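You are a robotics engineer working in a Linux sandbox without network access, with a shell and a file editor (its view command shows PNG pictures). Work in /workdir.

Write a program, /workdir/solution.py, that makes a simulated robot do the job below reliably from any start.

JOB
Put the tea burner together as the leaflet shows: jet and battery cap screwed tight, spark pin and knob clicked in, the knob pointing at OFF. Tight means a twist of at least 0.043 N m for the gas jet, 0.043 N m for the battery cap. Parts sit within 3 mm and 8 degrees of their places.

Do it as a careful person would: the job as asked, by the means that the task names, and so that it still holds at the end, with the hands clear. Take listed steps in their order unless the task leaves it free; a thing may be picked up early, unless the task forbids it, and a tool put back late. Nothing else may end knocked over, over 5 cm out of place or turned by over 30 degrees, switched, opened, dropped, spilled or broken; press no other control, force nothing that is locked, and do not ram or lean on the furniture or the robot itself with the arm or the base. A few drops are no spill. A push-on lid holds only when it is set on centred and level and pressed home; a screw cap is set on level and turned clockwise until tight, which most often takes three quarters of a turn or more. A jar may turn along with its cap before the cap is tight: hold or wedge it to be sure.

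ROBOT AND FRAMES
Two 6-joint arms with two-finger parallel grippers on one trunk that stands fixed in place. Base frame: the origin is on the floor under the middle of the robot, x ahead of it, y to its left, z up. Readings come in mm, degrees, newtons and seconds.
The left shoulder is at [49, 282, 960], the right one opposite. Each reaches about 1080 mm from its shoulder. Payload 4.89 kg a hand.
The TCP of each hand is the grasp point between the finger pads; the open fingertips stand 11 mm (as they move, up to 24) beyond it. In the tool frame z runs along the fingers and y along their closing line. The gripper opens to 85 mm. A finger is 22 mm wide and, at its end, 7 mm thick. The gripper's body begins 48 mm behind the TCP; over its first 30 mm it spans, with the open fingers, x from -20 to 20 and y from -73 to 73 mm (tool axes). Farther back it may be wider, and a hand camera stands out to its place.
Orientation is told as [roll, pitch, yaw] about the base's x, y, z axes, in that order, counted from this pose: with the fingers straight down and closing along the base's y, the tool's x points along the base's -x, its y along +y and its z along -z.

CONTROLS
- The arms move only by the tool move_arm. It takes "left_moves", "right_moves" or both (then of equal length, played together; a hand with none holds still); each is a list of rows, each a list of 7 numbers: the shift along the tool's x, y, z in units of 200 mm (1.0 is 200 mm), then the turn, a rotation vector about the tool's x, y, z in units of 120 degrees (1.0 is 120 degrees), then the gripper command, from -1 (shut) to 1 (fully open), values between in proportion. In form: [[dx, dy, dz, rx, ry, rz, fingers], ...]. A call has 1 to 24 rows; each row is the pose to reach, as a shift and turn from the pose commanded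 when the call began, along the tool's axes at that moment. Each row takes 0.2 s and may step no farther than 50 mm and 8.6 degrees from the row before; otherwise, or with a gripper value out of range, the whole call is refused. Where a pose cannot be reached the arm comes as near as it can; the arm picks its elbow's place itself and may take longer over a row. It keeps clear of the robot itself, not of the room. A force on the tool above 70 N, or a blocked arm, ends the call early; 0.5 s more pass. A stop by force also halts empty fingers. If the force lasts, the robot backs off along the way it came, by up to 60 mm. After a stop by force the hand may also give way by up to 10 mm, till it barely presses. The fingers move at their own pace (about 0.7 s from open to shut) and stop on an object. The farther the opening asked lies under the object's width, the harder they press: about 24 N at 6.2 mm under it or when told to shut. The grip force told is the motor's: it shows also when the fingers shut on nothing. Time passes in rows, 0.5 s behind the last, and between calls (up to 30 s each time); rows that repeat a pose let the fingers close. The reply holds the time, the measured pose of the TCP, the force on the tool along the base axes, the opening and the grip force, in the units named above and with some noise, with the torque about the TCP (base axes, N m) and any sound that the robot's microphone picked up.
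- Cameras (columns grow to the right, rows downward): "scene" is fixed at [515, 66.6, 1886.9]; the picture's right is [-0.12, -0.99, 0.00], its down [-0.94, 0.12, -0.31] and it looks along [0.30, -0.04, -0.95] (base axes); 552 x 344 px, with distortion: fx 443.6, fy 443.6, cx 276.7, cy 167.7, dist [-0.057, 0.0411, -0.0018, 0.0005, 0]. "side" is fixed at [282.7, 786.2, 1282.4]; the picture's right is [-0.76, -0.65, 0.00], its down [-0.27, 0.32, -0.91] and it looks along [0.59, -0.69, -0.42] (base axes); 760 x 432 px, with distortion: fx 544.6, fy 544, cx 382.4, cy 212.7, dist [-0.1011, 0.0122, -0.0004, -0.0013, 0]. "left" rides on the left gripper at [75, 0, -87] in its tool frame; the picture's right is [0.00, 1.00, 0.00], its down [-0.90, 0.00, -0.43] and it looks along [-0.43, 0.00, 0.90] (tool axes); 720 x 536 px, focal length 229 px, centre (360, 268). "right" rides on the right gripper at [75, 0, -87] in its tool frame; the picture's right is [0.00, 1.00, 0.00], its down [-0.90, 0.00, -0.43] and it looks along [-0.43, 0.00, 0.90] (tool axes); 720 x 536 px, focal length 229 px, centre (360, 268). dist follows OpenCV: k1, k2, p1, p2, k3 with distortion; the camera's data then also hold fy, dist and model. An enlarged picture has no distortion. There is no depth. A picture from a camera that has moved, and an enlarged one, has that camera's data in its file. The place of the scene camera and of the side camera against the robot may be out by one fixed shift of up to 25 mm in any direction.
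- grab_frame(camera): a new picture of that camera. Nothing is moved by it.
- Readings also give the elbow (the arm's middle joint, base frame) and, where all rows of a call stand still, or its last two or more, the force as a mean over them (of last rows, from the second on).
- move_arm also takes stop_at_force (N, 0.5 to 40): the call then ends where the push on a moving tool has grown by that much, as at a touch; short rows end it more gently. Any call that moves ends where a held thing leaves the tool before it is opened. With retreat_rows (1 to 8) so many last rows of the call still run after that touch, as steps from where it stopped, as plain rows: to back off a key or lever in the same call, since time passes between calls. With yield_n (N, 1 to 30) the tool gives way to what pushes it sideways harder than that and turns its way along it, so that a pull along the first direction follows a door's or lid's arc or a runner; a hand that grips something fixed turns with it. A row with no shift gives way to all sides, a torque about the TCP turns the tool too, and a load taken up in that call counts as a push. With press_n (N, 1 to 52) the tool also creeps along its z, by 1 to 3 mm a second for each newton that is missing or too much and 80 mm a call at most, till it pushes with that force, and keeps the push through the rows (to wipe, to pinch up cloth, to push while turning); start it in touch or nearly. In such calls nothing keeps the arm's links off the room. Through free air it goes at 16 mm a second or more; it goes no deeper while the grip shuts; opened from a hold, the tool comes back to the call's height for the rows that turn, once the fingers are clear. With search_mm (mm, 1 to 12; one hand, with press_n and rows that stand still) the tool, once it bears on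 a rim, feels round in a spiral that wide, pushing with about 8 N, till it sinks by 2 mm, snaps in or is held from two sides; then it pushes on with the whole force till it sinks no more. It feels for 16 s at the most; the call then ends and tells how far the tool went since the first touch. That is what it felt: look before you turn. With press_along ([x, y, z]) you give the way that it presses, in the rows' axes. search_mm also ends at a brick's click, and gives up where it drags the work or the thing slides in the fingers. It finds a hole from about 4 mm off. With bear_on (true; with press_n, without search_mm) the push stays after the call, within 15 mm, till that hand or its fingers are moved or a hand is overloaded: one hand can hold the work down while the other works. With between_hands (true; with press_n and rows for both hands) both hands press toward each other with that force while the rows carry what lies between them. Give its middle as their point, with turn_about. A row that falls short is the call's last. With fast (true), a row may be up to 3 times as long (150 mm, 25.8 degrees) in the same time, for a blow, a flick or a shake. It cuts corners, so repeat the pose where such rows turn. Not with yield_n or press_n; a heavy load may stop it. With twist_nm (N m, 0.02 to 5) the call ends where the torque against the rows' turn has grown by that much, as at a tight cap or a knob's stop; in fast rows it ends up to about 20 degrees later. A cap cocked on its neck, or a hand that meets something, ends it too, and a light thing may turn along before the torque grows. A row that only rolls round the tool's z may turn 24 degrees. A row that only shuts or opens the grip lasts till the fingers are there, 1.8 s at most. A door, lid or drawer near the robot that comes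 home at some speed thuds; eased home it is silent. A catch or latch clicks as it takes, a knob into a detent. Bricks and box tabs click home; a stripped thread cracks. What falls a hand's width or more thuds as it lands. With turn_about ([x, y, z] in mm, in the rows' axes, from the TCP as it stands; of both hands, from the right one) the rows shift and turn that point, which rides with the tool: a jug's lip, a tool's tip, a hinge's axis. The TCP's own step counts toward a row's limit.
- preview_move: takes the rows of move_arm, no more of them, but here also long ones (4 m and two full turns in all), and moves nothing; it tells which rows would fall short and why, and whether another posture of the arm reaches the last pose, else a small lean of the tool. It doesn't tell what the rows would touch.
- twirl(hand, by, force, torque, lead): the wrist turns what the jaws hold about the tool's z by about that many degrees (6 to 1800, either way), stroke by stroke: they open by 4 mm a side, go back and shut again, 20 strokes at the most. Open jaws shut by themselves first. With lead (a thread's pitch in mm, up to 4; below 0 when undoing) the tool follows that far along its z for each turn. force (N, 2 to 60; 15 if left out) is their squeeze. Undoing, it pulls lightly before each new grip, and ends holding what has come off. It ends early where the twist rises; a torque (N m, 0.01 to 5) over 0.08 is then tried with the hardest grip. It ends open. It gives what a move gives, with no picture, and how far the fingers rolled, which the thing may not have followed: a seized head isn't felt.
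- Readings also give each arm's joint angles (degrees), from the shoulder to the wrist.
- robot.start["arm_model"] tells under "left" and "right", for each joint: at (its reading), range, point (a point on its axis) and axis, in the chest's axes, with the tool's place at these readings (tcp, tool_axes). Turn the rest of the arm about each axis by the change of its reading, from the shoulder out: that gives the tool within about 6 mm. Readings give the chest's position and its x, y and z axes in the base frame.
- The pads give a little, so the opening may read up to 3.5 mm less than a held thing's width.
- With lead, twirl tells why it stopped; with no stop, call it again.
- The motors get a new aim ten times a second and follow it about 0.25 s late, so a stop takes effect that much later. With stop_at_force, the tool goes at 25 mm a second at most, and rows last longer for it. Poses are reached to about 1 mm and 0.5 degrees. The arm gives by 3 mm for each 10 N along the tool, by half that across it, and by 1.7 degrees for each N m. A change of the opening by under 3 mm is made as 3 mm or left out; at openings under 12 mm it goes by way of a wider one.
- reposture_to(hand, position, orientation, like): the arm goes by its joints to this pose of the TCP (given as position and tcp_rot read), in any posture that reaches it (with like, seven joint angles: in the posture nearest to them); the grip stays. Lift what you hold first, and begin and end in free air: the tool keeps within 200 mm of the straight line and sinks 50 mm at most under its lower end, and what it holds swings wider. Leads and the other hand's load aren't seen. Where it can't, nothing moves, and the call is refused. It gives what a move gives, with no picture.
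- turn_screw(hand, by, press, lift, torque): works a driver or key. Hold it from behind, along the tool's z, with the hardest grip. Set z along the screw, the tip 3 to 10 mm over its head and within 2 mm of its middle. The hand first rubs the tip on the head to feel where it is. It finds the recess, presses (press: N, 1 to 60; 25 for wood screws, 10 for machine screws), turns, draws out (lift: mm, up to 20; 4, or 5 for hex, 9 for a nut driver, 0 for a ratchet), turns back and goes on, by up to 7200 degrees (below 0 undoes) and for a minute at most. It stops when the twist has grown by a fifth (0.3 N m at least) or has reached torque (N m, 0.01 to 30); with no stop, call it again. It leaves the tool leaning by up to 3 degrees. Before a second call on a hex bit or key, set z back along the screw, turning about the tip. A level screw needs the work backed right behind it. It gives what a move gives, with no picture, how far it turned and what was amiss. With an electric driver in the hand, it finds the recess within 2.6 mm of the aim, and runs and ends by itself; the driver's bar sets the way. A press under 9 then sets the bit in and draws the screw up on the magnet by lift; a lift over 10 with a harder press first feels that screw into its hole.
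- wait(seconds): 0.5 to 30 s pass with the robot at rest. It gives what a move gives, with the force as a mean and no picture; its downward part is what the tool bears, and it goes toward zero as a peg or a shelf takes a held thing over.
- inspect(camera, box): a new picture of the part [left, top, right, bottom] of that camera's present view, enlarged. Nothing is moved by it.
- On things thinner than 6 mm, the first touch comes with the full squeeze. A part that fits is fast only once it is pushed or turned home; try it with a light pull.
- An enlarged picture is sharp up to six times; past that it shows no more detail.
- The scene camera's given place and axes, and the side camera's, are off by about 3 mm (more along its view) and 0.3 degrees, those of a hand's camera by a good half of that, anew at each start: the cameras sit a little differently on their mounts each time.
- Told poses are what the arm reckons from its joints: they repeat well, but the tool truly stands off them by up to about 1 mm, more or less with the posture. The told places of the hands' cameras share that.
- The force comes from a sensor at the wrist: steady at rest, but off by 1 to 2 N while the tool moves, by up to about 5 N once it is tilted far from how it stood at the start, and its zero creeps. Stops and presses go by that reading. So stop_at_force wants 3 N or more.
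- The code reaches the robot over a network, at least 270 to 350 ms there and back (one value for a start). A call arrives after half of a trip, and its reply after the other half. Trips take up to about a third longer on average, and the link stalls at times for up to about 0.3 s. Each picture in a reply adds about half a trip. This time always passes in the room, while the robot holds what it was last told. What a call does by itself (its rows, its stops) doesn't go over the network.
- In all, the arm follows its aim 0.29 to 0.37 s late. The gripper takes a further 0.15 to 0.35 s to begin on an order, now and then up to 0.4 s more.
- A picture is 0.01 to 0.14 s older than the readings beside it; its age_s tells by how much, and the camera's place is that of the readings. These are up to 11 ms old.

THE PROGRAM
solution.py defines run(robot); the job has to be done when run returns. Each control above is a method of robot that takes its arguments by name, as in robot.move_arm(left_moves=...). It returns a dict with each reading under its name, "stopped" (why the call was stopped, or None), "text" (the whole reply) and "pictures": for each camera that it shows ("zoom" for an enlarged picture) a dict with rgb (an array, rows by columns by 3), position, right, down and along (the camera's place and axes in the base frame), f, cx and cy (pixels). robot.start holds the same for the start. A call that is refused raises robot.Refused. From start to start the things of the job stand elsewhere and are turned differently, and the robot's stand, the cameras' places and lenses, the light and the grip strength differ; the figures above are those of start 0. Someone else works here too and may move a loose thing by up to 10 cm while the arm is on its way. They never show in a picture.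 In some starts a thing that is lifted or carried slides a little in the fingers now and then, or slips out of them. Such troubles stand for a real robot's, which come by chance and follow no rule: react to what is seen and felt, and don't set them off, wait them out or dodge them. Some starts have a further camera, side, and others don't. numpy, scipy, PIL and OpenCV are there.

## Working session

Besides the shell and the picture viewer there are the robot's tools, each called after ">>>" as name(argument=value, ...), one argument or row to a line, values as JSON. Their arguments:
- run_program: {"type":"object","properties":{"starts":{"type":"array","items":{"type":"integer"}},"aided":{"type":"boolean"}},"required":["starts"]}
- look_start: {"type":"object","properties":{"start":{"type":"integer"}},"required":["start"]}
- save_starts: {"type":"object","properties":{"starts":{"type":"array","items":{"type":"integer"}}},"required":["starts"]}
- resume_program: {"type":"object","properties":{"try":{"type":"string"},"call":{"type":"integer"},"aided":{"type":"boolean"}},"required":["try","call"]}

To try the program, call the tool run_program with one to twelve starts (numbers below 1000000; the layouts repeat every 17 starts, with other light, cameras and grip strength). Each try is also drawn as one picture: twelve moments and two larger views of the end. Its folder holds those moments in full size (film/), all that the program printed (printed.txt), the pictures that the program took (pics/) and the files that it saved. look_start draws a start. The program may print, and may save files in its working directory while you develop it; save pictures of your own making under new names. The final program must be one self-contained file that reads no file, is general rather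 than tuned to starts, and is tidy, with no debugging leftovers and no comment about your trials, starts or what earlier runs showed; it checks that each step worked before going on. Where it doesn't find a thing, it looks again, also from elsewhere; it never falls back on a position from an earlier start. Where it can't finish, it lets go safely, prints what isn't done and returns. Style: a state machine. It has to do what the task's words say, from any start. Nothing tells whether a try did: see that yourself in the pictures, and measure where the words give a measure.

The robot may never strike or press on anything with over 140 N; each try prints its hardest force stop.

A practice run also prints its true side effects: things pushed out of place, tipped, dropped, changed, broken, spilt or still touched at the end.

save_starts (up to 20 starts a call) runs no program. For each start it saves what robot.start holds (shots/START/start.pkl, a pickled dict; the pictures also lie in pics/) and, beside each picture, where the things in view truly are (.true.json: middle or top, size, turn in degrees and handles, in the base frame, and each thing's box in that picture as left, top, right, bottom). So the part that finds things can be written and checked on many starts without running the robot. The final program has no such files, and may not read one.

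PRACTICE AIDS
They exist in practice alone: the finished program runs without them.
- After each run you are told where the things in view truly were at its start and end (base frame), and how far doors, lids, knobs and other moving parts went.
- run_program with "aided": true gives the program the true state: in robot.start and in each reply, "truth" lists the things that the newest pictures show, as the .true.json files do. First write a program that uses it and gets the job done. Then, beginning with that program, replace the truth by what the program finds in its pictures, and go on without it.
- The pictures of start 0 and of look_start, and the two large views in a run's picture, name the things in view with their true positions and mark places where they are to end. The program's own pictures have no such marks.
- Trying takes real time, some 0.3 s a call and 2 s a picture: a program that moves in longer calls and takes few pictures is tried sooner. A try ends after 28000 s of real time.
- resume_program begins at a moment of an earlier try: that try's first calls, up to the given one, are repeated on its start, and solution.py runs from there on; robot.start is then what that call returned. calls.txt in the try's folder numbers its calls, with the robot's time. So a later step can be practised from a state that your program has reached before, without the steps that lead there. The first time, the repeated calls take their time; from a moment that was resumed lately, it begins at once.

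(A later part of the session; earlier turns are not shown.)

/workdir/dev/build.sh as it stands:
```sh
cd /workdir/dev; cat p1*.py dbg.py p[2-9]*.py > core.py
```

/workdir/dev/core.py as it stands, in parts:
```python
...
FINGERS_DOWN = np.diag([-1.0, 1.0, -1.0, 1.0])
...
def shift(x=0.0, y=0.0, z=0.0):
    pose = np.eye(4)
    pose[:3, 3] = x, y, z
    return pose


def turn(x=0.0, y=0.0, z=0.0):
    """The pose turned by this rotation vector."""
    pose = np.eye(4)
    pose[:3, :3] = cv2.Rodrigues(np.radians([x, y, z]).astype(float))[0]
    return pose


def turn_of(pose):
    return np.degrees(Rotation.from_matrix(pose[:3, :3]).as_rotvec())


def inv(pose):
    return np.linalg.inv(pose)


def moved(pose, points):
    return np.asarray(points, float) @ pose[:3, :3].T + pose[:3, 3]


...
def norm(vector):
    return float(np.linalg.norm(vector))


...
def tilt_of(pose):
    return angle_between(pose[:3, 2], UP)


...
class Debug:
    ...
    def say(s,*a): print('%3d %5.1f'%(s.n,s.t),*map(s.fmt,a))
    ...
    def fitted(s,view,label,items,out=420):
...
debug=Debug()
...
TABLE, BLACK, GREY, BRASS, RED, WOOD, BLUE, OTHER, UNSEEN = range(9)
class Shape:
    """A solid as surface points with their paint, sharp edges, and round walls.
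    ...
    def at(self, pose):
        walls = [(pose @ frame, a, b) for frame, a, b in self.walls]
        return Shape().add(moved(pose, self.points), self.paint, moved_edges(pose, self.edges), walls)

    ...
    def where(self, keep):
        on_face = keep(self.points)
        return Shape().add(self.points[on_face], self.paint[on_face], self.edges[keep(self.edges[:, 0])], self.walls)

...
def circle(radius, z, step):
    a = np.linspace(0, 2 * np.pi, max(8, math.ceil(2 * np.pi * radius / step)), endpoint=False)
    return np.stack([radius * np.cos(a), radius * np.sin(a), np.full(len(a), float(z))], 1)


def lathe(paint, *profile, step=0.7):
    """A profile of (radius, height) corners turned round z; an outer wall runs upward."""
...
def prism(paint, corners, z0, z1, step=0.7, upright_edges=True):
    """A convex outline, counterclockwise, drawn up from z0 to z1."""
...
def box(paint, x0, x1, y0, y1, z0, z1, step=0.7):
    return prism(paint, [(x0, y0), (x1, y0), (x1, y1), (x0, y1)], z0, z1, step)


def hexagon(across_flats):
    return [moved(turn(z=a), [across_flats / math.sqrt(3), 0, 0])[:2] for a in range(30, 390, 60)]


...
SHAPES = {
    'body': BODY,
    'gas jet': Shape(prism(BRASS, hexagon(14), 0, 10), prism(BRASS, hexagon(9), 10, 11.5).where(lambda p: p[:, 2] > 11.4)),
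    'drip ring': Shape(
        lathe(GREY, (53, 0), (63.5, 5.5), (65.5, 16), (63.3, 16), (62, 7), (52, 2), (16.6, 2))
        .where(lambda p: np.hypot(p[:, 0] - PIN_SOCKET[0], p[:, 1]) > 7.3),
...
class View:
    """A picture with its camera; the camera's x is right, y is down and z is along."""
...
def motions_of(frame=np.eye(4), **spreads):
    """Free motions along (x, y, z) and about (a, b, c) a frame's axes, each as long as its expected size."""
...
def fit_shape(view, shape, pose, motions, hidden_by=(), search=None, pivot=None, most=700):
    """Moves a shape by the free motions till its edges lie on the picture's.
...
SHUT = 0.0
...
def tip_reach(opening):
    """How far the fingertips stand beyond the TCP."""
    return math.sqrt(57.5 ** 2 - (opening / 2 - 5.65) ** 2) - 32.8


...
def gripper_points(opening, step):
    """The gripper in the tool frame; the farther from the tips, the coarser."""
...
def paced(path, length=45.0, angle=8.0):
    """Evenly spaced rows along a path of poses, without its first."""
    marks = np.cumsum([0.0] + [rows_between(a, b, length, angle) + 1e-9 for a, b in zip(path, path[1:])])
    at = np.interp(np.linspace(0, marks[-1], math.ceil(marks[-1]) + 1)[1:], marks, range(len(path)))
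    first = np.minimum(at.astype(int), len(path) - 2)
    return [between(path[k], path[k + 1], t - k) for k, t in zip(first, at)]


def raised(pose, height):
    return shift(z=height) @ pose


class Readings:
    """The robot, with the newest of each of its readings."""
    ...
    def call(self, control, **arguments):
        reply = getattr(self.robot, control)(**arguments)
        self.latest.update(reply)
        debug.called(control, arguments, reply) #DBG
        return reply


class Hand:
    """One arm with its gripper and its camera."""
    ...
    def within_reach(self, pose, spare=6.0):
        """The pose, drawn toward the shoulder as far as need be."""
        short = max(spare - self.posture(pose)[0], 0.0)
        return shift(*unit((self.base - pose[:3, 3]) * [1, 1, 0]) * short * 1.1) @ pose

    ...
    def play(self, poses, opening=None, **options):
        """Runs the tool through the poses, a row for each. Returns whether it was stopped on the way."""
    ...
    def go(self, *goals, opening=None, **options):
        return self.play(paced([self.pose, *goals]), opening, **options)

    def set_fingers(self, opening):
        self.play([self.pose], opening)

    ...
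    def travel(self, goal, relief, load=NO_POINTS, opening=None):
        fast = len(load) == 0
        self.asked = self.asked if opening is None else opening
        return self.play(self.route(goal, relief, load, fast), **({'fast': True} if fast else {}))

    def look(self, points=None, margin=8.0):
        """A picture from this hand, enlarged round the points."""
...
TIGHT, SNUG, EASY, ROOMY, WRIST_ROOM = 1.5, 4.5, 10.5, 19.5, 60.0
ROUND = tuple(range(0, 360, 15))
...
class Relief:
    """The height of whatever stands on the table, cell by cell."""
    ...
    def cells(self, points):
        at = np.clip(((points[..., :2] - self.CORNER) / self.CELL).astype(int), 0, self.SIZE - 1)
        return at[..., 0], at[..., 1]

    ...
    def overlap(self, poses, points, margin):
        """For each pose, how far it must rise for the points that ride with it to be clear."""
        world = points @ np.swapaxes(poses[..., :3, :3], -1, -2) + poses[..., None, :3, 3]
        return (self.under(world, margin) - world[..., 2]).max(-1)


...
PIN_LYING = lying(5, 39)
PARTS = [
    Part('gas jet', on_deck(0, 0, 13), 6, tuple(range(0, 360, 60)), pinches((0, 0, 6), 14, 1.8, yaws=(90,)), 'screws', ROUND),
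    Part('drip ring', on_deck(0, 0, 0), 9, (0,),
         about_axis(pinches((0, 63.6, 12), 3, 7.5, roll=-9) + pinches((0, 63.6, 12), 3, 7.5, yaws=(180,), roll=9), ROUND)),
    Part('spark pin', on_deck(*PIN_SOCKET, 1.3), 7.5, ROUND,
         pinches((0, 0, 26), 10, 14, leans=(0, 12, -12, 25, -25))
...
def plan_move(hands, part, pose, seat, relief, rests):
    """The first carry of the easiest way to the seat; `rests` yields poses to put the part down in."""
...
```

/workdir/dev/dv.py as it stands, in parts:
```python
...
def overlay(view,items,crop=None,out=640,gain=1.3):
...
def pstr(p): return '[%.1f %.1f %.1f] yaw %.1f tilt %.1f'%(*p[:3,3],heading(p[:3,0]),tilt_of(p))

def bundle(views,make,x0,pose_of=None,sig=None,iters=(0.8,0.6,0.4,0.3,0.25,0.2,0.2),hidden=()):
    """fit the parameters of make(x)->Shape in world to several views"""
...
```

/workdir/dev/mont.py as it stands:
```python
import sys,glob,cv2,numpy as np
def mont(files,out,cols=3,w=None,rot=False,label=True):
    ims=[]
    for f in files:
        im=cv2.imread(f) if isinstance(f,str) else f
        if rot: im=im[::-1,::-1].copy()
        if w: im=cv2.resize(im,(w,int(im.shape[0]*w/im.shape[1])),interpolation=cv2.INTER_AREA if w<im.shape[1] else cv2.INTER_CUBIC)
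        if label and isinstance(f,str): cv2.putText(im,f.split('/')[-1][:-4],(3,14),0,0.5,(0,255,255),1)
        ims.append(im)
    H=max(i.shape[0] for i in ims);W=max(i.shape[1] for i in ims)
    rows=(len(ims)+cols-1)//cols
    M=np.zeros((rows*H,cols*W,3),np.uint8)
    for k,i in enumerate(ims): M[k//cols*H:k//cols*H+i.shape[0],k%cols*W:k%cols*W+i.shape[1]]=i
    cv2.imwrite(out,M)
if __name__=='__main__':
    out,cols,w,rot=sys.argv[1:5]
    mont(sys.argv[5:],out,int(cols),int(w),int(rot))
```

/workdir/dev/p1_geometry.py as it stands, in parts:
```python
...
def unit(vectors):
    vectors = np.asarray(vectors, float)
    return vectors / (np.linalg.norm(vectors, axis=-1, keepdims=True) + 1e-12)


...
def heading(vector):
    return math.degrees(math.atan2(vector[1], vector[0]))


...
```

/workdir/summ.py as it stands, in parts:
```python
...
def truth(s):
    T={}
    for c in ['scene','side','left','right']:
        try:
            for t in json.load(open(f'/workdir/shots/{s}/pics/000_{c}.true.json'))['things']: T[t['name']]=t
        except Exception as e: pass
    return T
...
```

```bash
cd /workdir/dev; cat > p8_job.py <<'EOF'
# ---------------------------------------------------------------- the job

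class Job:
    def __init__(self, robot):
        self.readings = Readings(robot)
        self.hands = [Hand(self.readings, name) for name in ('left', 'right')]
        self.table = 740.0
        self.poses = {}
        self.placed = []
        self.part = self.move = self.held = None

    @property
    def hand(self):
        return self.move.hand

    def clouds(self, *without):
        return [moved(pose, SHAPES[name].points) for name, pose in self.poses.items() if name not in without]

    def relief(self, *without):
        return Relief(self.table, self.clouds(*without))

    def load(self):
        points = self.part.shape.points
        return moved(self.held, points[::len(points) // 600 + 1])

    def seat(self):
        mate = MATES.get(self.part.name, 'body')
        seat = self.poses['body'] @ self.part.seat
        if mate != 'body':
            nominal = self.poses['body'] @ BY_NAME[mate].seat
            seat = shift(*(self.poses[mate] - nominal)[:2, 3]) @ seat
        return seat

    def rests(self):
        shape = self.part.shape.points
        rest = PIN_LYING if self.part.name == 'spark pin' else np.eye(4)
        radius = np.hypot(*moved(rest, shape)[:, :2].T).max()
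        relief = self.relief(self.part.name)
        free = cv2.distanceTransform((relief.heights < self.table + 1).astype(np.uint8), cv2.DIST_L2, 5) * relief.CELL
        spots = np.stack(np.meshgrid(np.arange(630 + radius, 1000, 20), np.arange(-560, 560, 20)), -1).reshape(-1, 2)
        room = free[relief.cells(spots)] - radius
        cost = np.linalg.norm(spots - self.poses[self.part.name][:2, 3], axis=1) / 250 + np.maximum(60 - room, 0) / 25
        cost[room < 12] = np.inf
        for _ in range(5):
            k = cost.argmin()
            if not np.isfinite(cost[k]):
                return
            spot, price = spots[k], cost[k]
            cost[np.linalg.norm(spots - spot, axis=1) < 90] = np.inf
            for yaw in ROUND if self.part.name == 'spark pin' else range(0, 360 // len(self.part.symmetry), 15):
                yield shift(*spot, self.table) @ turn(z=yaw) @ rest, price

    def park(self, hand):
        spot = shift(470, hand.side * 400, 980) @ FINGERS_DOWN
        if norm((hand.pose - spot)[:3, 3]) > 30:
            hand.travel(spot, self.relief())

    def plan(self, hands=None):
        part = self.part
        self.move, cost = plan_move(hands or self.hands, part, self.poses[part.name], self.seat(), self.relief(part.name), self.rests)
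        if self.move is None:
            debug.say('NO PLAN', part.name)
            return None
        m = self.move
        debug.say('PLAN', part.name, m.hand.name, 'final', m.final, 'cost', cost, 'w', m.grip.width, m.grip.opening, 'pick', m.source @ m.grip.tool, 'place', m.target @ m.grip.tool)
        for hand in self.hands:
            if hand is not self.hand:
                self.park(hand)
        return self.approach

    def approach(self):
        part, hand, move = self.part, self.hand, self.move
        relief = self.relief()
        tool = move.source @ move.grip.tool
        lift = max(relief.overlap(tool, gripper_points(round(move.grip.opening), 4), ROOMY) + 15, 30)
        hand.travel(hand.within_reach(raised(tool, lift)), relief, opening=move.grip.opening)
        view = hand.look(moved(move.source, part.shape.points[::50]), 12)
        turning = {'c': 8} if len(part.symmetry) < len(ROUND) or tilt_of(move.source) > 45 else {}
        pose, score = fit_shape(view, part.shape, move.source, motions_of(x=7, y=7, **turning, z=0.5), self.clouds(part.name), 2 + len(turning))
        debug.say('SEEN', part.name, pose, score, 'moved', (pose - move.source)[:3, 3])
        debug.fitted(view, 'seen ' + part.name, [(part.name, part.shape, pose)])
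        pose[2, 3] = move.source[2, 3]
        self.poses[part.name] = move.source = pose
        return self.pick

    def pick(self):
        part, hand, move = self.part, self.hand, self.move
        tool = move.source @ move.grip.tool
        above = raised(tool, min((hand.pose - tool)[2, 3], 30))
        if hand.go(above, tool, stop_at_force=8):
            debug.say('BLOCKED')
        hand.set_fingers(SHUT)
        self.held = inv(hand.pose) @ move.source
        self.held = shift(y=(inv(move.grip.tool) - self.held)[1, 3] * 0) @ inv(tool) @ move.source @ shift()
        debug.say('GRIPPED', hand.opening, 'expected', move.grip.width, 'off', (hand.pose - tool)[:3, 3])
        self.held = shift(*((inv(hand.pose) @ move.source - self.held)[:3, 3] * [1, 0, 1])) @ self.held
        del self.poses[part.name]
        return self.carry

    def carry(self):
        part, hand, move = self.part, self.hand, self.move
        height = part.entry + 12 if move.final else 15
        hand.travel(raised(move.target, height) @ inv(self.held), self.relief(), self.load())
        self.sight()
        return self.lower

    def sight(self):
        part, hand, move = self.part, self.hand, self.move
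        expected = hand.pose @ self.held
        mate = MATES.get(part.name, 'body')
        near = moved(move.target, circle(32, part.entry, 10))
        view = hand.look(np.vstack([moved(expected, part.shape.points[::50]), near]))
        pivot = moved(expected, moved(move.grip.tool, [0, 0, tip_reach(move.grip.width) - 5]))
        pose, score = fit_shape(view, part.shape, expected, motions_of(hand.pose, x=3, b=5, z=2, y=0.5, a=3, c=3), (), 3, pivot)
        change = inv(hand.pose) @ pose @ inv(self.held)
        debug.say('HELD', pose, score, 'shift', (inv(hand.pose) @ pose - self.held)[:3, 3], 'turn', turn_of(change))
        self.held = inv(hand.pose) @ pose
        items = [(part.name, part.shape, pose)]
        if move.final:
            before = self.seat()
            hidden = self.clouds(mate) + [moved(pose, part.shape.points)]
            found, score = fit_shape(view, SHAPES[mate], self.poses[mate], motions_of(x=2.5, y=2.5, c=0.3, z=0.3), hidden, 2, move.target[:3, 3])
            debug.say('MATE', found, score, 'moved', (found - self.poses[mate])[:3, 3])
            items.append((mate, SHAPES[mate], found))
            if score > 0.25:
                self.poses[mate] = found
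            move.target = self.seat() @ inv(before) @ move.target
        debug.fitted(view, 'held ' + part.name, items)

    def height(self):
        return (self.hand.pose @ self.held - self.move.target)[2, 3]

    def lower(self):
        part, hand, move = self.part, self.hand, self.move
        tool = move.target @ inv(self.held)
        entry = part.entry if move.final else 2
        rows = paced([hand.pose, raised(tool, entry + 6)], 6, 2)
        rows += rows[-1:] + paced([rows[-1], raised(tool, min(entry, 12) + 2)], 5) + paced([raised(tool, min(entry, 12) + 2), raised(tool, -6)], 2)
        stopped = hand.play(rows, stop_at_force=5)
        debug.say('LOWERED', stopped, 'height', self.height(), 'off', (hand.pose @ self.held - move.target)[:2, 3])
        return self.release

    def release(self):
        part, hand, move = self.part, self.hand, self.move
        self.poses[part.name] = raised(move.target, self.height())
        hand.set_fingers(move.grip.opening)
        hand.go(hand.within_reach(raised(hand.pose, 45)))
        self.held = None
        return self.check

    def check(self):
        part, hand, move = self.part, self.hand, self.move
        view = hand.look(moved(move.target, part.shape.points[::50]), 25)
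        turning = {'c': 8} if len(part.symmetry) < len(ROUND) or tilt_of(move.target) > 45 else {}
        pose, score = fit_shape(view, part.shape, self.poses[part.name], motions_of(x=3, y=3, **turning, z=2, a=2, b=2), self.clouds(part.name), 2 + len(turning))
        debug.say('CHECK', part.name, pose, score, 'off', (pose - move.target)[:3, 3])
        debug.fitted(view, 'check ' + part.name, [(part.name, part.shape, pose)])
        return None


BY_NAME = {part.name: part for part in PARTS}
MATES = {'flame ring': 'burner cup', 'burner cap': 'flame ring', 'trivet': 'pan support'}
EOF
cat > aid.py <<'EOF'
NAMES={'tea burner body':'body','tea pan trivet':'trivet','parts block':'block'}
def poses_of(T):
    P={}
    for n,t in T.items():
        n=NAMES.get(n,n); c=t['centre']
        if n not in SHAPES: continue
        p=shift(c[0],c[1],t['foot_top_z'][0])@turn(z=t['yaw']+(90 if n in('body','drip ring','gas knob','block') else 0))
        if n=='body': p=p@shift(21.7)
        if n=='spark pin' and t['tilt']>45: p=shift(c[0],c[1],740)@turn(z=t['yaw'])@PIN_LYING
        P[n]=p
    return P
def steps(job,name,*which):
    job.part=BY_NAME[name]
    for w in which: getattr(job,w)()
EOF
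cat > x1.py <<'EOF'
def run(robot):
    job=Job(robot)
    job.poses=poses_of({t['name']:t for t in robot.start['truth']})
    job.poses['gas jet']=shift(648,-249,740)@turn(z=60)
    R=job.hands[1]; call=job.readings.call
    job.part=BY_NAME['gas jet']; job.plan([R])
    steps(job,'gas jet','approach','pick','carry','lower')
    R.look(moved(job.move.target,job.part.shape.points[::50]),15)
    call('twirl',hand='right',by=720,torque=0.07,lead=1.0)
    debug.say('height',job.height())
    R.asked=R.opening
    steps(job,'gas jet','release','check')
    for name in ('drip ring','burner cup','flame ring','burner cap'):
        job.part=BY_NAME[name]
        if job.plan([R]): steps(job,name,'approach','pick','carry','lower','release','check')
EOF
cat > mk.sh <<'EOF'
cd /workdir/dev; sh build.sh; cat core.py aid.py $1 > ../solution.py; python -m py_compile ../solution.py
EOF
sh mk.sh x1.py
cat > fake.py <<'EOF'
"""kinematic stand-in for catching plain coding errors"""
import pickle,sys,os,importlib.util,numpy as np,json
sys.path.insert(0,'/workdir'); from summ import truth
sp=importlib.util.spec_from_file_location('sol','/workdir/solution.py'); S=importlib.util.module_from_spec(sp); sys.modules['sol']=S; sp.loader.exec_module(S)
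from scipy.spatial.transform import Rotation as Rot
class Fake:
    class Refused(Exception): pass
    def __init__(s,k):
        s.start=pickle.load(open(f'/workdir/shots/{k}/start.pkl','rb')); s.start['truth']=list(truth(k).values()); s.s=dict(s.start); s.s['text']=''
    def pose(s,h):
        T=S.shift(*s.s[h+'_position']); T[:3,:3]=Rot.from_euler('xyz',s.s[h+'_tcp_rot'],degrees=True).as_matrix(); return T@S.FINGERS_DOWN
    def move_arm(s,**k):
        for h in('left','right'):
            if h+'_moves' in k:
                rows=np.array(k[h+'_moves']); assert 1<=len(rows)<=24; T0=s.pose(h); prev=np.eye(4); m=3 if k.get('fast') else 1
                for r in rows:
                    D=S.shift(*r[:3]*200)@S.turn(*r[3:6]*120); d=S.inv(prev)@D; prev=D
                    assert S.norm(d[:3,3])<=50*m and S.norm(S.turn_of(d))<=8.6*m,(d,len(rows))
                T=T0@D; s.s[h+'_position']=T[:3,3].round(1).tolist(); s.s[h+'_tcp_rot']=Rot.from_matrix((T@S.FINGERS_DOWN)[:3,:3]).as_euler('xyz',degrees=True).round(1).tolist()
                s.s[h+'_grip_width']=(rows[-1,6]+1)*42.5; s.s['time']+=0.9+0.2*len(rows)
        return dict(s.s)
    def twirl(s,**k): return dict(s.s)
    def wait(s,**k): return dict(s.s)
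    def inspect(s,camera,box):
        p=dict(s.start['pictures'][camera]); k=720/(box[2]-box[0]); p['f']*=k; p['cx']=(360-box[0])*k; p['cy']=(268-box[1])*k; p['rgb']=p['rgb']*0
        return {'pictures':{'zoom':p},'text':''}
os.makedirs('/tmp/fk',exist_ok=True); os.chdir('/tmp/fk'); S.run(Fake(int(sys.argv[1])))
EOF
python fake.py 1 | cut -c1-200 | head -40
```

```text
  0   0.0 calibrated left [75.7, 0.02, -89.25] 0.87
  0   0.0 calibrated right [74.59, 0.46, -86.98] 0.87
  0   0.0 PLAN gas jet right final True cost 4.14 w 14 30 pick [648.0 -249.0 766.5 | yaw -150.0 tilt 180.0] place [861.7 -162.1 849.5 | yaw -168.0 tilt 180.0]
  1   1.9     move_ l 5 {'fast': True} [470.0, 400.0, 980.0] [0.0, -0.0, -0.0] F [0.0, 0.0, 0.0] T [0.0, 0.0, 0.0] w 85.00 0.00 
  2   3.6     move_ r 4 {'fast': True} [648.0, -249.0, 848.9] [0.0, -0.0, 30.0] F [0.0, 0.0, 0.0] T [0.0, 0.0, 0.0] w 30.00 0.00 
  3   3.6 SEEN gas jet [648.0 -249.0 740.0 | yaw -60.0 tilt 0.0] 0.00 moved [-0.0, 0.0, -0.0]
  4   4.9     move_ r 2 {'stop_at_force': 8} [648.0, -249.0, 766.5] [0.0, 0.0, 30.0] F [0.0, 0.0, 0.0] T [0.0, 0.0, 0.0] w 30.00 0.00 
  5   6.0     move_ r 1  [648.0, -249.0, 766.5] [0.0, 0.0, 30.0] F [0.0, 0.0, 0.0] T [0.0, 0.0, 0.0] w 0.00 0.00 
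  5   6.0 GRIPPED 0.00 expected 14 off [0.0, -0.0, 0.02]
  6   9.3     move_ r 12  [861.7, -162.1, 867.5] [0.0, 0.0, 12.0] F [0.0, 0.0, 0.0] T [0.0, 0.0, 0.0] w 0.00 0.00 
  7   9.3 HELD [861.7 -162.1 841.0 | yaw -78.0 tilt 0.0] 0.00 shift [-0.0, 0.0, 0.0] turn [0.0, 0.0, 0.0]
  7   9.3 MATE [861.7 -162.1 740.0 | yaw -3.0 tilt 0.0] 0.00 moved [-0.0, -0.0, -0.0]
  8  12.6     move_ r 12 {'stop_at_force': 5} [861.7, -162.1, 843.5] [0.0, 0.0, 12.0] F [0.0, 0.0, 0.0] T [0.0, 0.0, 0.0] w 0.00 0.00 
  8  12.6 LOWERED False height -6.00 off [0.03, 0.04]
 10  12.6     twirl r 0 {'by': 720, 'torque': 0.07, 'lead': 1.0} [861.7, -162.1, 843.5] [0.0, 0.0, 12.0] F [0.0, 0.0, 0.0] T [0.0, 0.0, 0.0] w 0.00 0.00 
 10  12.6 height -6.00
 11  13.7     move_ r 1  [861.7, -162.1, 843.5] [0.0, 0.0, 12.0] F [0.0, 0.0, 0.0] T [0.0, 0.0, 0.0] w 30.00 0.00 
 12  15.0     move_ r 2  [861.7, -162.1, 888.5] [0.0, 0.0, 12.0] F [0.0, 0.0, 0.0] T [0.0, 0.0, 0.0] w 30.00 0.00 
 13  15.0 CHECK gas jet [861.7 -162.1 817.0 | yaw -78.0 tilt 0.0] 0.00 off [0.0, -0.0, -6.0]
 13  15.0 PLAN drip ring right final True cost 1.05 w 3 19 pick [962.1 -483.6 771.8 | yaw -99.0 tilt 171.0] place [865.2 -95.5 841.8 | yaw 177.0 tilt 171.0]
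 14  17.1     move_ r 6 {'fast': True} [962.1, -483.6, 801.8] [-9.0, 0.0, 81.0] F [0.0, 0.0, 0.0] T [0.0, 0.0, 0.0] w 19.00 0.00 
 15  17.1 SEEN drip ring [1028.0 -494.0 740.0 | yaw 81.0 tilt 0.0] 0.00 moved [-0.0, -0.0, 0.0]
 16  18.2     move_ r 1 {'stop_at_force': 8} [962.1, -483.6, 771.8] [-9.0, 0.0, 81.0] F [0.0, 0.0, 0.0] T [0.0, 0.0, 0.0] w 19.00 0.00 
 17  19.3     move_ r 1  [962.1, -483.6, 771.8] [-9.0, 0.0, 81.0] F [0.0, 0.0, 0.0] T [0.0, 0.0, 0.0] w 0.00 0.00 
 17  19.3 GRIPPED 0.00 expected 3 off [0.01, -0.04, -0.0]
 18  23.4     move_ r 16  [865.1, -95.5, 862.8] [-9.0, 0.0, -3.0] F [0.0, 0.0, 0.0] T [0.0, 0.0, 0.0] w 0.00 0.00 
 19  23.4 HELD [861.6 -162.1 831.0 | yaw -3.0 tilt 0.0] 0.00 shift [-0.0, 0.0, 0.0] turn [-0.0, 0.0, -0.0]
 19  23.4 MATE [861.7 -162.1 740.0 | yaw -3.0 tilt 0.0] 0.00 moved [0.0, 0.0, -0.0]
 20  26.9     move_ r 13 {'stop_at_force': 5} [865.1, -95.5, 835.8] [-9.0, -0.0, -3.0] F [0.0, 0.0, 0.0] T [0.0, 0.0, 0.0] w 0.00 0.00 
 20  26.9 LOWERED False height -6.00 off [-0.03, -0.01]
 21  28.0     move_ r 1  [865.1, -95.5, 835.8] [-9.0, 0.0, -3.0] F [0.0, 0.0, 0.0] T [0.0, 0.0, 0.0] w 19.00 0.00 
 22  29.3     move_ r 2  [865.1, -95.5, 880.8] [-9.0, 0.0, -3.0] F [0.0, 0.0, 0.0] T [0.0, 0.0, 0.0] w 19.00 0.00 
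 23  29.3 CHECK drip ring [861.7 -162.1 804.0 | yaw -3.0 tilt 0.0] 0.00 off [-0.0, 0.0, -6.0]
 23  29.3 PLAN burner cup right final True cost 0.00 w 58 74 pick [919.0 -356.0 779.7 | yaw 172.0 tilt 180.0] place [861.7 -162.1 852.7 | yaw -168.0 tilt 180.0]
 24  31.8     move_ r 8 {'fast': True} [919.0, -356.0, 809.7] [0.0, 0.0, -8.0] F [0.0, 0.0, 0.0] T [0.0, 0.0, 0.0] w 74.00 0.00 
 25  31.8 SEEN burner cup [919.0 -356.0 740.0 | yaw -8.0 tilt 0.0] 0.00 moved [-0.0, -0.0, 0.0]
 26  32.9     move_ r 1 {'stop_at_force': 8} [919.0, -356.0, 779.7] [0.0, 0.0, -8.0] F [0.0, 0.0, 0.0] T [0.0, 0.0, 0.0] w 74.00 0.00 
 27  34.0     move_ r 1  [919.0, -356.0, 779.7] [0.0, 0.0, -8.0] F [0.0, 0.0, 0.0] T [0.0, 0.0, 0.0] w 0.00 0.00 
 27  34.0 GRIPPED 0.00 expected 58 off [0.0, 0.0, -0.05]
 28  37.1     move_ r 11  [861.7, -162.1, 875.7] [0.0, 0.0, 12.0] F [0.0, 0.0, 0.0] T [0.0, 0.0, 0.0] w 0.00 0.00 
```

>>> run_program(
  starts=[1],
  aided=true,
)

```text
start 1: the program ran to its end; ended at 133 s after 43 calls; force stops 0; side effects: none; picture: runs/009_start1/film.png
truly, at the start (base frame, mm): tea burner body middle [840.0, -161.0, 785.0], turned -93.0 degrees; drip ring middle [1028.0, -494.0, 748.0], turned -9.0 degrees; burner cup middle [919.0, -356.0, 756.0], turned -68.0 degrees; flame ring middle [797.0, -341.0, 748.0], turned -90.0 degrees; burner cap middle [759.0, -459.0, 746.0], turned -45.0 degrees; pan support middle [904.0, 171.0, 772.0], turned 169.0 degrees; tea pan trivet middle [701.0, 317.0, 750.0], turned 77.0 degrees; knob collar middle [695.0, -362.0, 744.0], turned 54.0 degrees; battery middle [622.0, 115.0, 765.0], turned -143.0 degrees; gas jet middle [648.0, -249.0, 746.0], turned 60.0 degrees; spark pin middle [743.0,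 -8.0, 745.0], turned 166.0 degrees; gas knob middle [960.0, 5.0, 753.0], turned 20.0 degrees; battery cap middle [820.0, 12.0, 752.0], turned -97.0 degrees; parts block middle [725.0, 30.0, 751.0], turned -90.0 degrees
truly, at the end (base frame, mm): tea burner body middle [840.0, -161.0, 785.0], turned -93.0 degrees; drip ring middle [862.0, -161.0, 818.0], turned -93.0 degrees; burner cup middle [862.0, -162.0, 830.0], turned -48.0 degrees; flame ring middle [863.0, -162.0, 848.0], turned -18.0 degrees; burner cap middle [759.0, -459.0, 746.0], turned -45.0 degrees; pan support middle [904.0, 171.0, 772.0], turned 169.0 degrees; tea pan trivet middle [701.0, 317.0, 750.0], turned 77.0 degrees; knob collar middle [695.0, -362.0, 744.0], turned 54.0 degrees; battery middle [622.0, 115.0, 765.0], turned -143.0 degrees; gas jet middle [863.0, -162.0, 830.0], turned 42.0 degrees; spark pin middle [743.0, -8.0, 745.0], turned 166.0 degrees; gas knob middle [960.0, 5.0, 753.0], turned 20.0 degrees; battery cap middle [820.0, 12.0, 752.0], turned -97.0 degrees; parts block middle [725.0, 30.0, 751.0], turned -90.0 degrees; leaflet middle [1170.0, -46.0, 873.0], turned -85.0 degrees
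0 tilt 0.0] 0.90 moved [0.36, -0.2, -0.81]
 30 110.1     move_ r 14 {'stop_at_force': 5} [862.4, -162.3, 852.7] [0.7, 0.3, 12.2] F [0.5, 0.1, 1.3] T [-0.02, 0.04, 0.0] w 57.50 32.40 stopped in row 14 (right hand): the force on the tool changed by as much as was asked; the commanded pose now lies on the row's line, as far along as the tool got
 30 110.1 LOWERED True height 0.23 off [-0.24, 0.13]
 31 111.7     move_ r 1  [862.4, -162.3, 852.8] [0.7, 0.3, 12.2] F [0.0, 0.1, 0.5] T [-0.02, 0.0, 0.0] w 73.90 0.00 
 32 113.1     move_ r 2  [862.4, -162.5, 897.8] [0.7, 0.2, 12.2] F [-0.4, -0.1, 0.2] T [0.01, -0.06, -0.03] w 73.90 0.10 
 33 113.1 CHECK burner cup [862.9 -162.6 813.7 | yaw 12.0 tilt 0.7] 0.73 off [0.15, -0.23, 0.36]
 33 113.1 PLAN flame ring right final True cost 0.18 w 58 74 pick [797.0 -341.0 766.9 | yaw 120.0 tilt 180.0] place [862.8 -162.4 867.3 | yaw -168.0 tilt 180.0]
 34 116.3     move_ r 7 {'fast': True} [796.7, -341.2, 805.2] [0.0, 0.2, -59.9] F [0.6, 0.0, 0.6] T [0.0, 0.08, 0.0] w 73.90 0.10 
 35 116.3 SEEN flame ring [796.6 -341.5 741.0 | yaw -60.0 tilt 0.0] 0.78 moved [-0.43, -0.53, 1.03]
 36 119.4     move_ r 1 {'stop_at_force': 8} [796.9, -341.0, 766.5] [0.0, 0.2, -59.8] F [0.1, -0.1, 0.5] T [0.02, 0.03, 0.0] w 73.90 0.00 
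 37 121.7     move_ r 1  [796.8, -341.1, 766.6] [0.0, -0.1, -60.2] F [-0.2, -0.1, 0.2] T [0.03, -0.01, -0.01] w 57.50 32.90 
 37 121.7 GRIPPED 57.50 expected 58 off [0.23, 0.43, -0.35]
 38 125.7     move_ r 15  [862.8, -162.7, 885.3] [0.0, 0.1, 11.9] F [-0.3, -0.9, -1.2] T [0.12, -0.03, -0.01] w 57.50 32.70 
 39 125.7 HELD [862.6 -163.0 860.2 | yaw 11.9 tilt 0.7] 0.89 shift [0.44, -0.23, -1.54] turn [0.38, 0.5, 0.0]
 39 125.7 MATE [862.4 -162.5 813.7 | yaw 12.0 tilt 0.0] 0.66 moved [-0.33, -0.12, 0.1]
 40 129.5     move_ r 12 {'stop_at_force': 5} [862.4, -162.0, 866.0] [0.0, -0.4, 12.4] F [0.3, -0.2, 1.1] T [0.02, 0.01, -0.01] w 57.50 32.90 stopped in row 12 (right hand): the force on the tool changed by as much as was asked; the commanded pose now lies on the row's line, as far along as the tool got
 40 129.5 LOWERED True height 0.58 off [-0.03, 0.31]
 41 131.2     move_ r 1  [862.4, -162.0, 865.9] [0.0, -0.4, 12.4] F [0.4, -0.4, 0.7] T [0.06, 0.05, -0.01] w 73.90 0.00 
 42 132.6     move_ r 2  [861.7, -162.3, 910.3] [0.5, -0.5, 12.4] F [-0.3, -0.2, -0.3] T [0.04, -0.04, -0.03] w 73.90 0.00 
 43 132.6 CHECK flame ring [862.6 -162.3 840.8 | yaw 12.0 tilt 0.3] 0.88 off [0.13, 0.23, 0.41]
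 43 132.6 NO PLAN burner cap
```

```bash
cd /workdir/runs/009_start1; head -48 printed.txt | cut -c1-520; cd ../../dev; python mont.py /tmp/a.png 4 480 0 ../runs/009_start1/fit_*.jpg
```

```text
  0   0.0 calibrated left [75.7, 0.02, -89.25] 0.87
  0   0.0 calibrated right [74.59, 0.46, -86.98] 0.87
  0   0.0 PLAN gas jet right final True cost 4.14 w 14 30 pick [648.0 -249.0 766.5 | yaw -150.0 tilt 180.0] place [861.7 -162.1 849.5 | yaw -168.0 tilt 180.0]
  1   2.2     move_ l 5 {'fast': True} [469.8, 399.9, 980.4] [-0.1, 0.1, 0.0] F [0.5, -0.7, 0.2] T [0.1, 0.06, 0.01] w 85.30 0.00 
  2   4.8     move_ r 4 {'fast': True} [647.4, -248.8, 848.9] [0.0, -0.2, 30.0] F [-0.6, -0.4, 0.3] T [0.06, -0.08, 0.0] w 30.00 0.10 
  3   4.8 SEEN gas jet [648.2 -249.9 740.4 | yaw -59.8 tilt 0.0] 0.77 moved [0.18, -0.89, 0.43]
  4   9.6     move_ r 2 {'stop_at_force': 8} [648.7, -250.2, 767.3] [0.0, -0.2, 30.0] F [-0.2, 0.0, 0.4] T [0.0, -0.02, 0.01] w 30.00 0.20 
  5  11.4     move_ r 1  [648.7, -249.9, 766.1] [0.1, 0.3, 30.0] F [0.6, -0.1, 0.9] T [0.01, 0.09, 0.0] w 14.10 32.80 
  5  11.4 GRIPPED 14.10 expected 14 off [0.52, -0.01, -0.38]
  6  14.8     move_ r 12  [861.1, -162.0, 867.8] [-0.1, -0.1, 12.3] F [0.5, -0.4, 0.7] T [0.06, 0.06, 0.0] w 14.10 32.80 
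  7  14.8 HELD [859.3 -162.7 844.6 | yaw -77.5 tilt 0.7] 0.77 shift [1.61, -0.23, -2.91] turn [0.58, 0.06, -0.15]
  7  14.8 MATE [862.4 -162.5 740.0 | yaw -3.1 tilt 0.0] 0.74 moved [0.71, -0.35, 0.04]
  8  17.7     move_ r 12 {'stop_at_force': 5} [864.2, -161.7, 852.3] [0.4, -0.1, 11.8] F [0.3, 0.1, 0.8] T [-0.03, 0.04, 0.0] w 14.10 32.70 stopped in row 8 (right hand): the force on the tool changed by as much as was asked; the commanded pose now lies on the row's line, as far along as the tool got
  8  17.7 LOWERED True height 6.06 off [-0.0, 0.34]
 10  71.5     twirl r 0 {'by': 720, 'torque': 0.07, 'lead': 1.0} [862.9, -162.4, 851.0] [1.6, -0.3, 11.9] F [-0.3, -0.5, 0.5] T [0.06, -0.03, -0.01] w 22.50 0.10 fingers rolled: 720.0 | strokes: 6
 10  71.5 height 4.76
 11  72.9     move_ r 1  [862.9, -162.4, 851.0] [1.6, -0.3, 11.9] F [-0.1, -0.3, 0.4] T [0.04, -0.01, -0.01] w 30.40 0.10 
 12  74.3     move_ r 2  [862.6, -162.5, 895.4] [1.6, -0.3, 11.9] F [-0.1, -0.4, -0.3] T [0.06, -0.01, -0.02] w 30.40 0.10 
 13  74.3 CHECK gas jet [860.9 -163.0 827.2 | yaw -77.9 tilt 0.5] 0.84 off [-1.47, -0.5, 4.15]
 13  74.3 PLAN drip ring right final True cost 1.11 w 3 19 pick [962.1 -483.6 771.8 | yaw -99.0 tilt 171.0] place [866.0 -95.8 841.8 | yaw 176.9 tilt 171.0]
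 14  77.9     move_ r 6 {'fast': True} [962.3, -483.6, 803.5] [-8.9, 0.4, 81.1] F [-0.1, 0.4, 0.1] T [-0.06, -0.03, 0.0] w 19.10 0.10 
 15  77.9 SEEN drip ring [1029.1 -493.9 741.0 | yaw 80.4 tilt 0.0] 0.72 moved [1.11, 0.1, 1.0]
 16  80.8     move_ r 1 {'stop_at_force': 8} [963.1, -482.9, 771.9] [-9.2, 0.1, 80.5] F [0.1, -0.1, 0.6] T [0.0, 0.01, 0.02] w 19.10 0.10 
 17  82.6     move_ r 1  [963.1, -483.0, 772.0] [-9.1, -0.3, 80.5] F [0.2, 0.0, 0.7] T [-0.06, 0.01, 0.0] w 4.80 31.10 
 17  82.6 GRIPPED 4.80 expected 3 off [-0.2, -0.19, 0.2]
 18  86.8     move_ r 16  [867.2, -95.0, 861.7] [-9.0, -0.2, -3.1] F [-1.3, -0.3, -1.1] T [0.09, -0.2, 0.04] w 4.80 30.70 
 19  86.8 HELD [864.4 -161.2 827.4 | yaw -2.6 tilt 1.3] 0.66 shift [-0.7, 0.9, 2.01] turn [-1.34, -0.01, -0.49]
 19  86.8 MATE [862.4 -162.2 741.2 | yaw -3.2 tilt 0.0] 0.76 moved [0.02, 0.26, 1.12]
 20  90.9     move_ r 12 {'stop_at_force': 5} [866.5, -95.1, 841.8] [-10.4, -0.1, -3.6] F [-0.6, -0.8, 1.0] T [0.08, -0.14, 0.04] w 4.80 30.40 stopped in row 12 (right hand): the force on the tool changed by as much as was asked; the commanded pose now lies on the row's line, as far along as the tool got
 20  90.9 LOWERED True height -1.99 off [0.63, 0.17]
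 21  92.5     move_ r 1  [866.6, -95.0, 841.9] [-10.6, 0.3, -3.6] F [-0.4, -0.7, 0.3] T [0.09, -0.07, 0.02] w 18.90 0.10 
 22  93.8     move_ r 2  [865.9, -95.4, 886.8] [-10.5, 0.1, -4.0] F [-0.5, -0.9, -0.5] T [0.1, -0.08, 0.0] w 18.90 0.10 
 23  93.8 CHECK drip ring [863.1 -162.3 809.7 | yaw -4.1 tilt 0.5] 0.69 off [0.72, -0.07, -1.48]
 23  93.8 PLAN burner cup right final True cost 0.00 w 58 74 pick [919.0 -356.0 779.7 | yaw 172.0 tilt 180.0] place [862.4 -162.2 853.9 | yaw -168.2 tilt 180.0]
 24  97.3     move_ r 8 {'fast': True} [920.1, -356.1, 809.8] [-0.2, 0.2, -7.8] F [0.1, -0.4, 0.7] T [0.06, 0.02, 0.0] w 74.30 0.10 
 25  97.3 SEEN burner cup [919.5 -356.2 740.6 | yaw -8.0 tilt 0.0] 0.73 moved [0.48, -0.21, 0.58]
 26 100.1     move_ r 1 {'stop_at_force': 8} [919.0, -356.0, 779.6] [0.1, -0.2, -7.8] F [0.3, -0.6, 0.1] T [0.08, 0.04, 0.0] w 74.30 0.00 
 27 102.6     move_ r 1  [919.1, -356.1, 779.7] [0.1, -0.2, -7.8] F [0.4, -0.7, 0.3] T [0.1, 0.06, 0.0] w 57.50 33.10 
 27 102.6 GRIPPED 57.50 expected 58 off [-0.38, 0.11, -0.05]
 28 105.8     move_ r 11  [863.0, -162.0, 876.8] [0.2, -0.1, 11.4] F [0.0, -0.1, -0.3] T [0.02, 0.0, 0.0] w 57.50 32.00 
 29 105.8 HELD [863.4 -162.3 837.7 | yaw 11.4 tilt 0.7] 0.67 shift [-0.06, -0.49, -0.59] turn [0.82, -0.26, 0.01]
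 29 105.8 MATE [862.8 -162.4 740.4 | yaw -3.0 tilt 0.0] 0.90 moved [0.36, -0.2, -0.81]
 30 110.1     move_ r 14 {'stop_at_force': 5} [862.4, -162.3, 852.7] [0.7, 0.3, 12.2] F [0.5, 0.1, 1.3] T [-0.02, 0.04, 0.0] w 57.50 32.40 stopped in row 14 (right hand): the force on the tool changed by as much as was asked; the commanded pose now lies on the row's line, as far along as the tool got
 30 110.1 LOWERED True height 0.23 off [-0.24, 0.13]
 31 111.7     move_ r 1  [862.4, -162.3, 852.8] [0.7, 0.3, 12.2] F [0.0, 0.1, 0.5] T [-0.02, 0.0, 0.0] w 73.90 0.00 
 32 113.1     move_ r 2  [862.4, -162.5, 897.8] [0.7, 0.2, 12.2] F [-0.4, -0.1, 0.2] T [0.01, -0.06, -0.03] w 73.90 0.10 
 33 113.1 CHECK burner cup [862.9 -162.6 813.7 | yaw 12.0 tilt 0.7] 0.73 off [0.15, -0.23, 0.36]
 33 113.1 PLAN flame ring right final True cost 0.18 w 58 74 pick [797.0 -341.0 766.9 | yaw 120.0 tilt 180.0] place [862.8 -162.4 867.3 | yaw -168.0 tilt 180.0]
```

View /tmp/a.png

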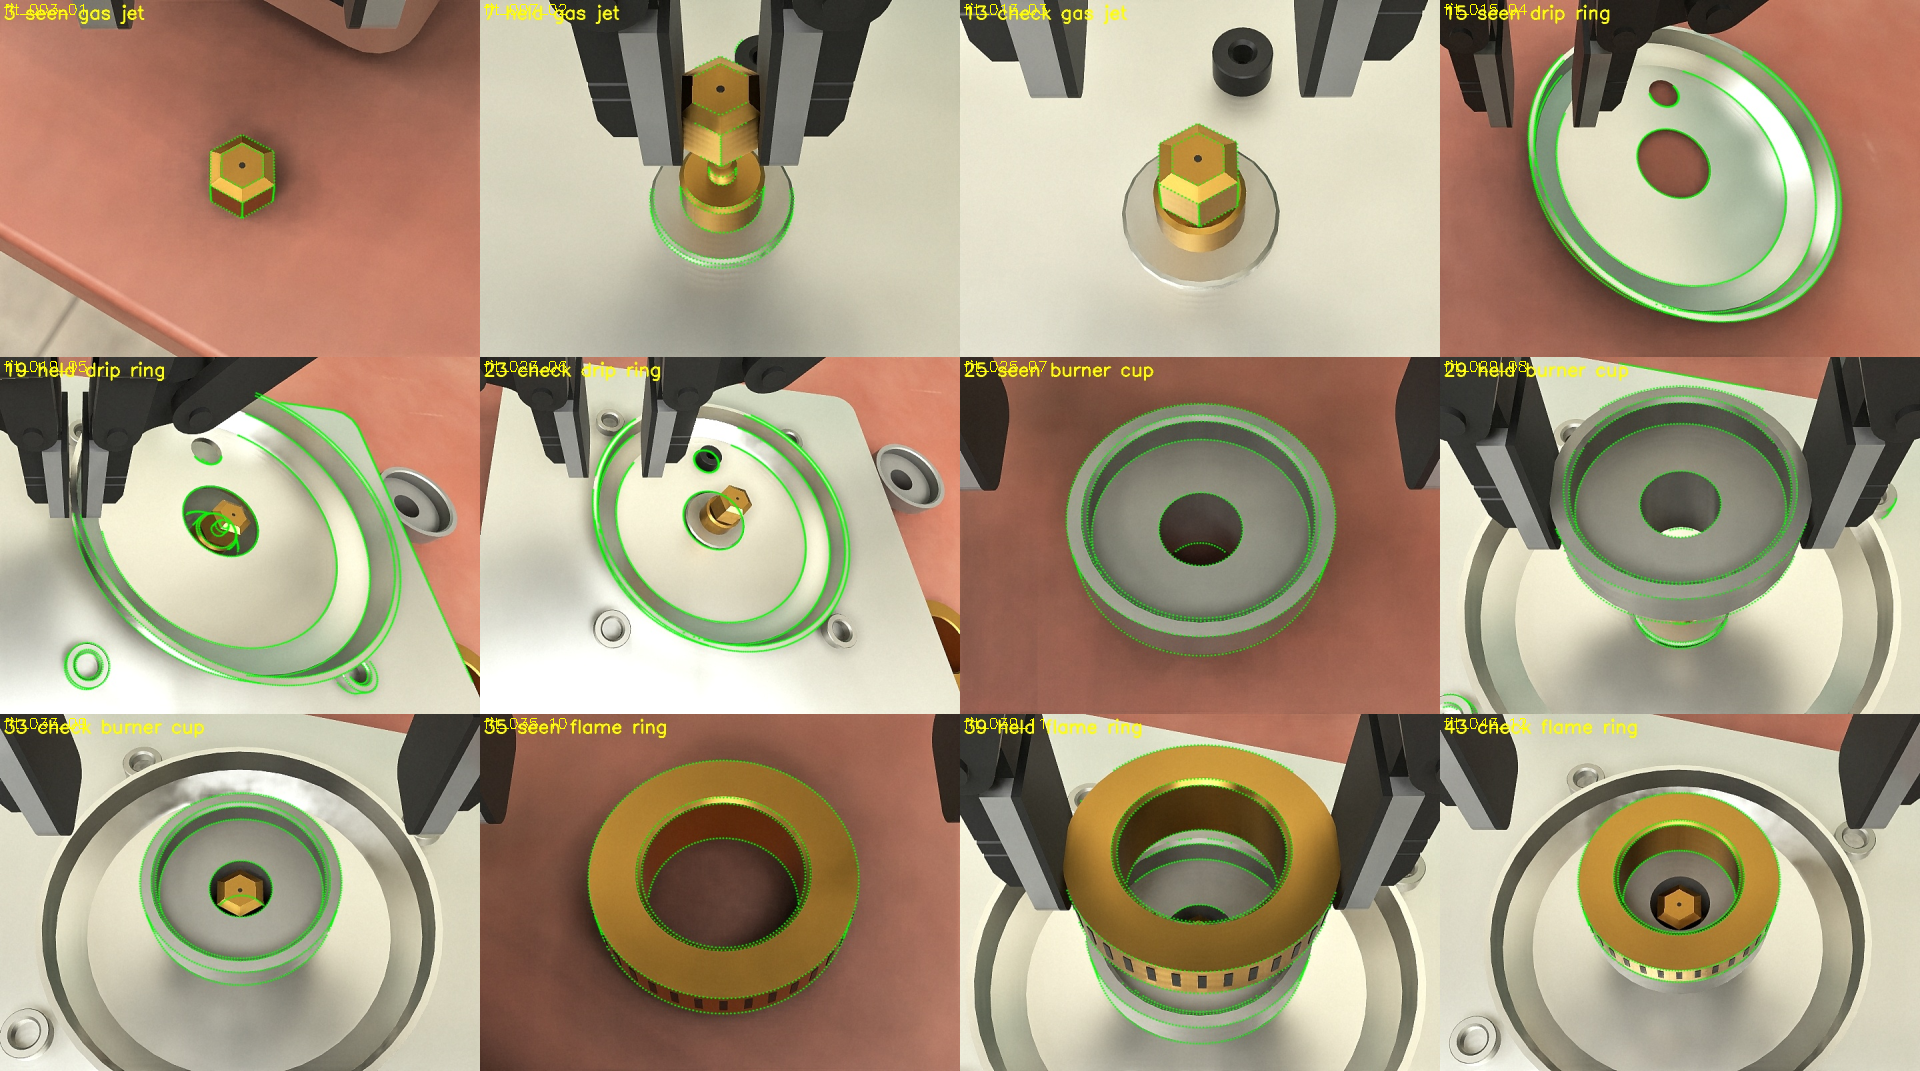

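```bash
cd /workdir/dev; cat >> dv.py <<'EOF'
import pickle,glob
np.set_printoptions(suppress=True,linewidth=200)
def run_views(run):
    d=glob.glob('/workdir/runs/%s*'%run)[0]; out={}
    for r in pickle.load(open(d+'/views.pkl','rb')):
        f=d+'/pics/%03d_zoom'%r['n']
        if not os.path.exists(f+'.png'): continue
        v=View(load(f),r['camera']); v.blockers=moved(r['tool'],gripper_points(round(r['opening']),1.2)); v.rec=r; out[r['n']]=v
    return out
def rebased(v,T):
    """the view as if the frame T were the world"""
    import copy
    w=copy.copy(v); w.axes=v.axes@T[:3,:3]; w.eye=moved(inv(T),v.eye); w.blockers=moved(inv(T),v.blockers); return w
def refine(items,make,x0,n=3,out=None,**mot):
    """items: (view, pose); poses are refitted sideways only"""
    x=np.array(x0,float); items=list(items)
    for _ in range(n):
        S=make(x); items=[(v,fit_shape(v,S,p,motions_of(**(mot or dict(x=2,y=2,c=1))),search=2)[0]) for v,p in items]
        x,s,sc=bundle([rebased(v,p) for v,p in items],make,x,iters=(0.4,0.25,0.15,0.15))
    print(x.round(2),sc); [print('   ',pstr(p)) for v,p in items]
    return [overlay(v,[(make(x),p)],out=480) for v,p in items]
EOF
cat > t9.py <<'EOF'
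from dv import *
V=run_views('009')
def P(n,z,k=0):
    p=V[n].rec['fits'][0][1][k][1].copy(); v=V[n]
    d=unit(p[:3,3]-v.eye); q=p[:3,3]+d*(z-p[2,3])/d[2]
    return V[n],shift(*q)@turn(z=heading(p[:3,0]))
jet=lambda x:Shape(prism(BRASS,hexagon(x[0]),0,x[1]),prism(BRASS,hexagon(x[2]),x[1],x[3]).where(lambda p:p[:,2]>x[3]-0.1))
ims=refine([P(3,740.3),P(7,842.0)],jet,[14.2,10,9.6,11.5])
cup=lambda x:lathe(GREY,(x[0],0),(x[1],0),(x[1],11.5),(x[2],x[3]),(x[2],x[4]),(x[5],x[4]),(x[6],x[4]-1),(x[6],x[7]),(x[0],x[7]),(x[0],0))
ims+=refine([P(25,740.3),P(29,837.4),P(33,813.3)],cup,[9.5,15,29,21,33,25.7,24.7,25])
fr=lambda x:lathe(BRASS,(x[0],0),(24.2,0),(24.2,6),(x[1],6),(x[1],x[2]),(x[3],x[2]),(x[0],x[2]-1),(x[0],0))
ims+=refine([P(35,740.3),P(39,859),P(43,840.3)],fr,[17.7,29,16,18.7])
dr=lambda x:Shape(lathe(GREY,(53,0),(x[0],5.5),(x[1],x[2]),(x[3],x[2]),(x[4],x[5]),(x[6],x[7]),(x[8],x[7])),lathe(GREY,(x[9]+.1,x[7]),(x[9],x[7])).at(shift(36)))
ims+=refine([P(15,740.3),P(23,810.3)],dr,[63.5,65.5,16,63.3,62,7,52,2,16.6,7.3])
mont(ims,'/tmp/a.png',4)
EOF
python t9.py
```

```text
Traceback (most recent call last):
  File "/workdir/dev/t9.py", line 8, in <module>
    ims=refine([P(3,740.3),P(7,842.0)],jet,[14.2,10,9.6,11.5])
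                           ~^^^^^^^^^
  File "/workdir/dev/t9.py", line 4, in P
    p=V[n].rec['fits'][0][1][k][1].copy(); v=V[n]
      ~^^^
KeyError: 7
```

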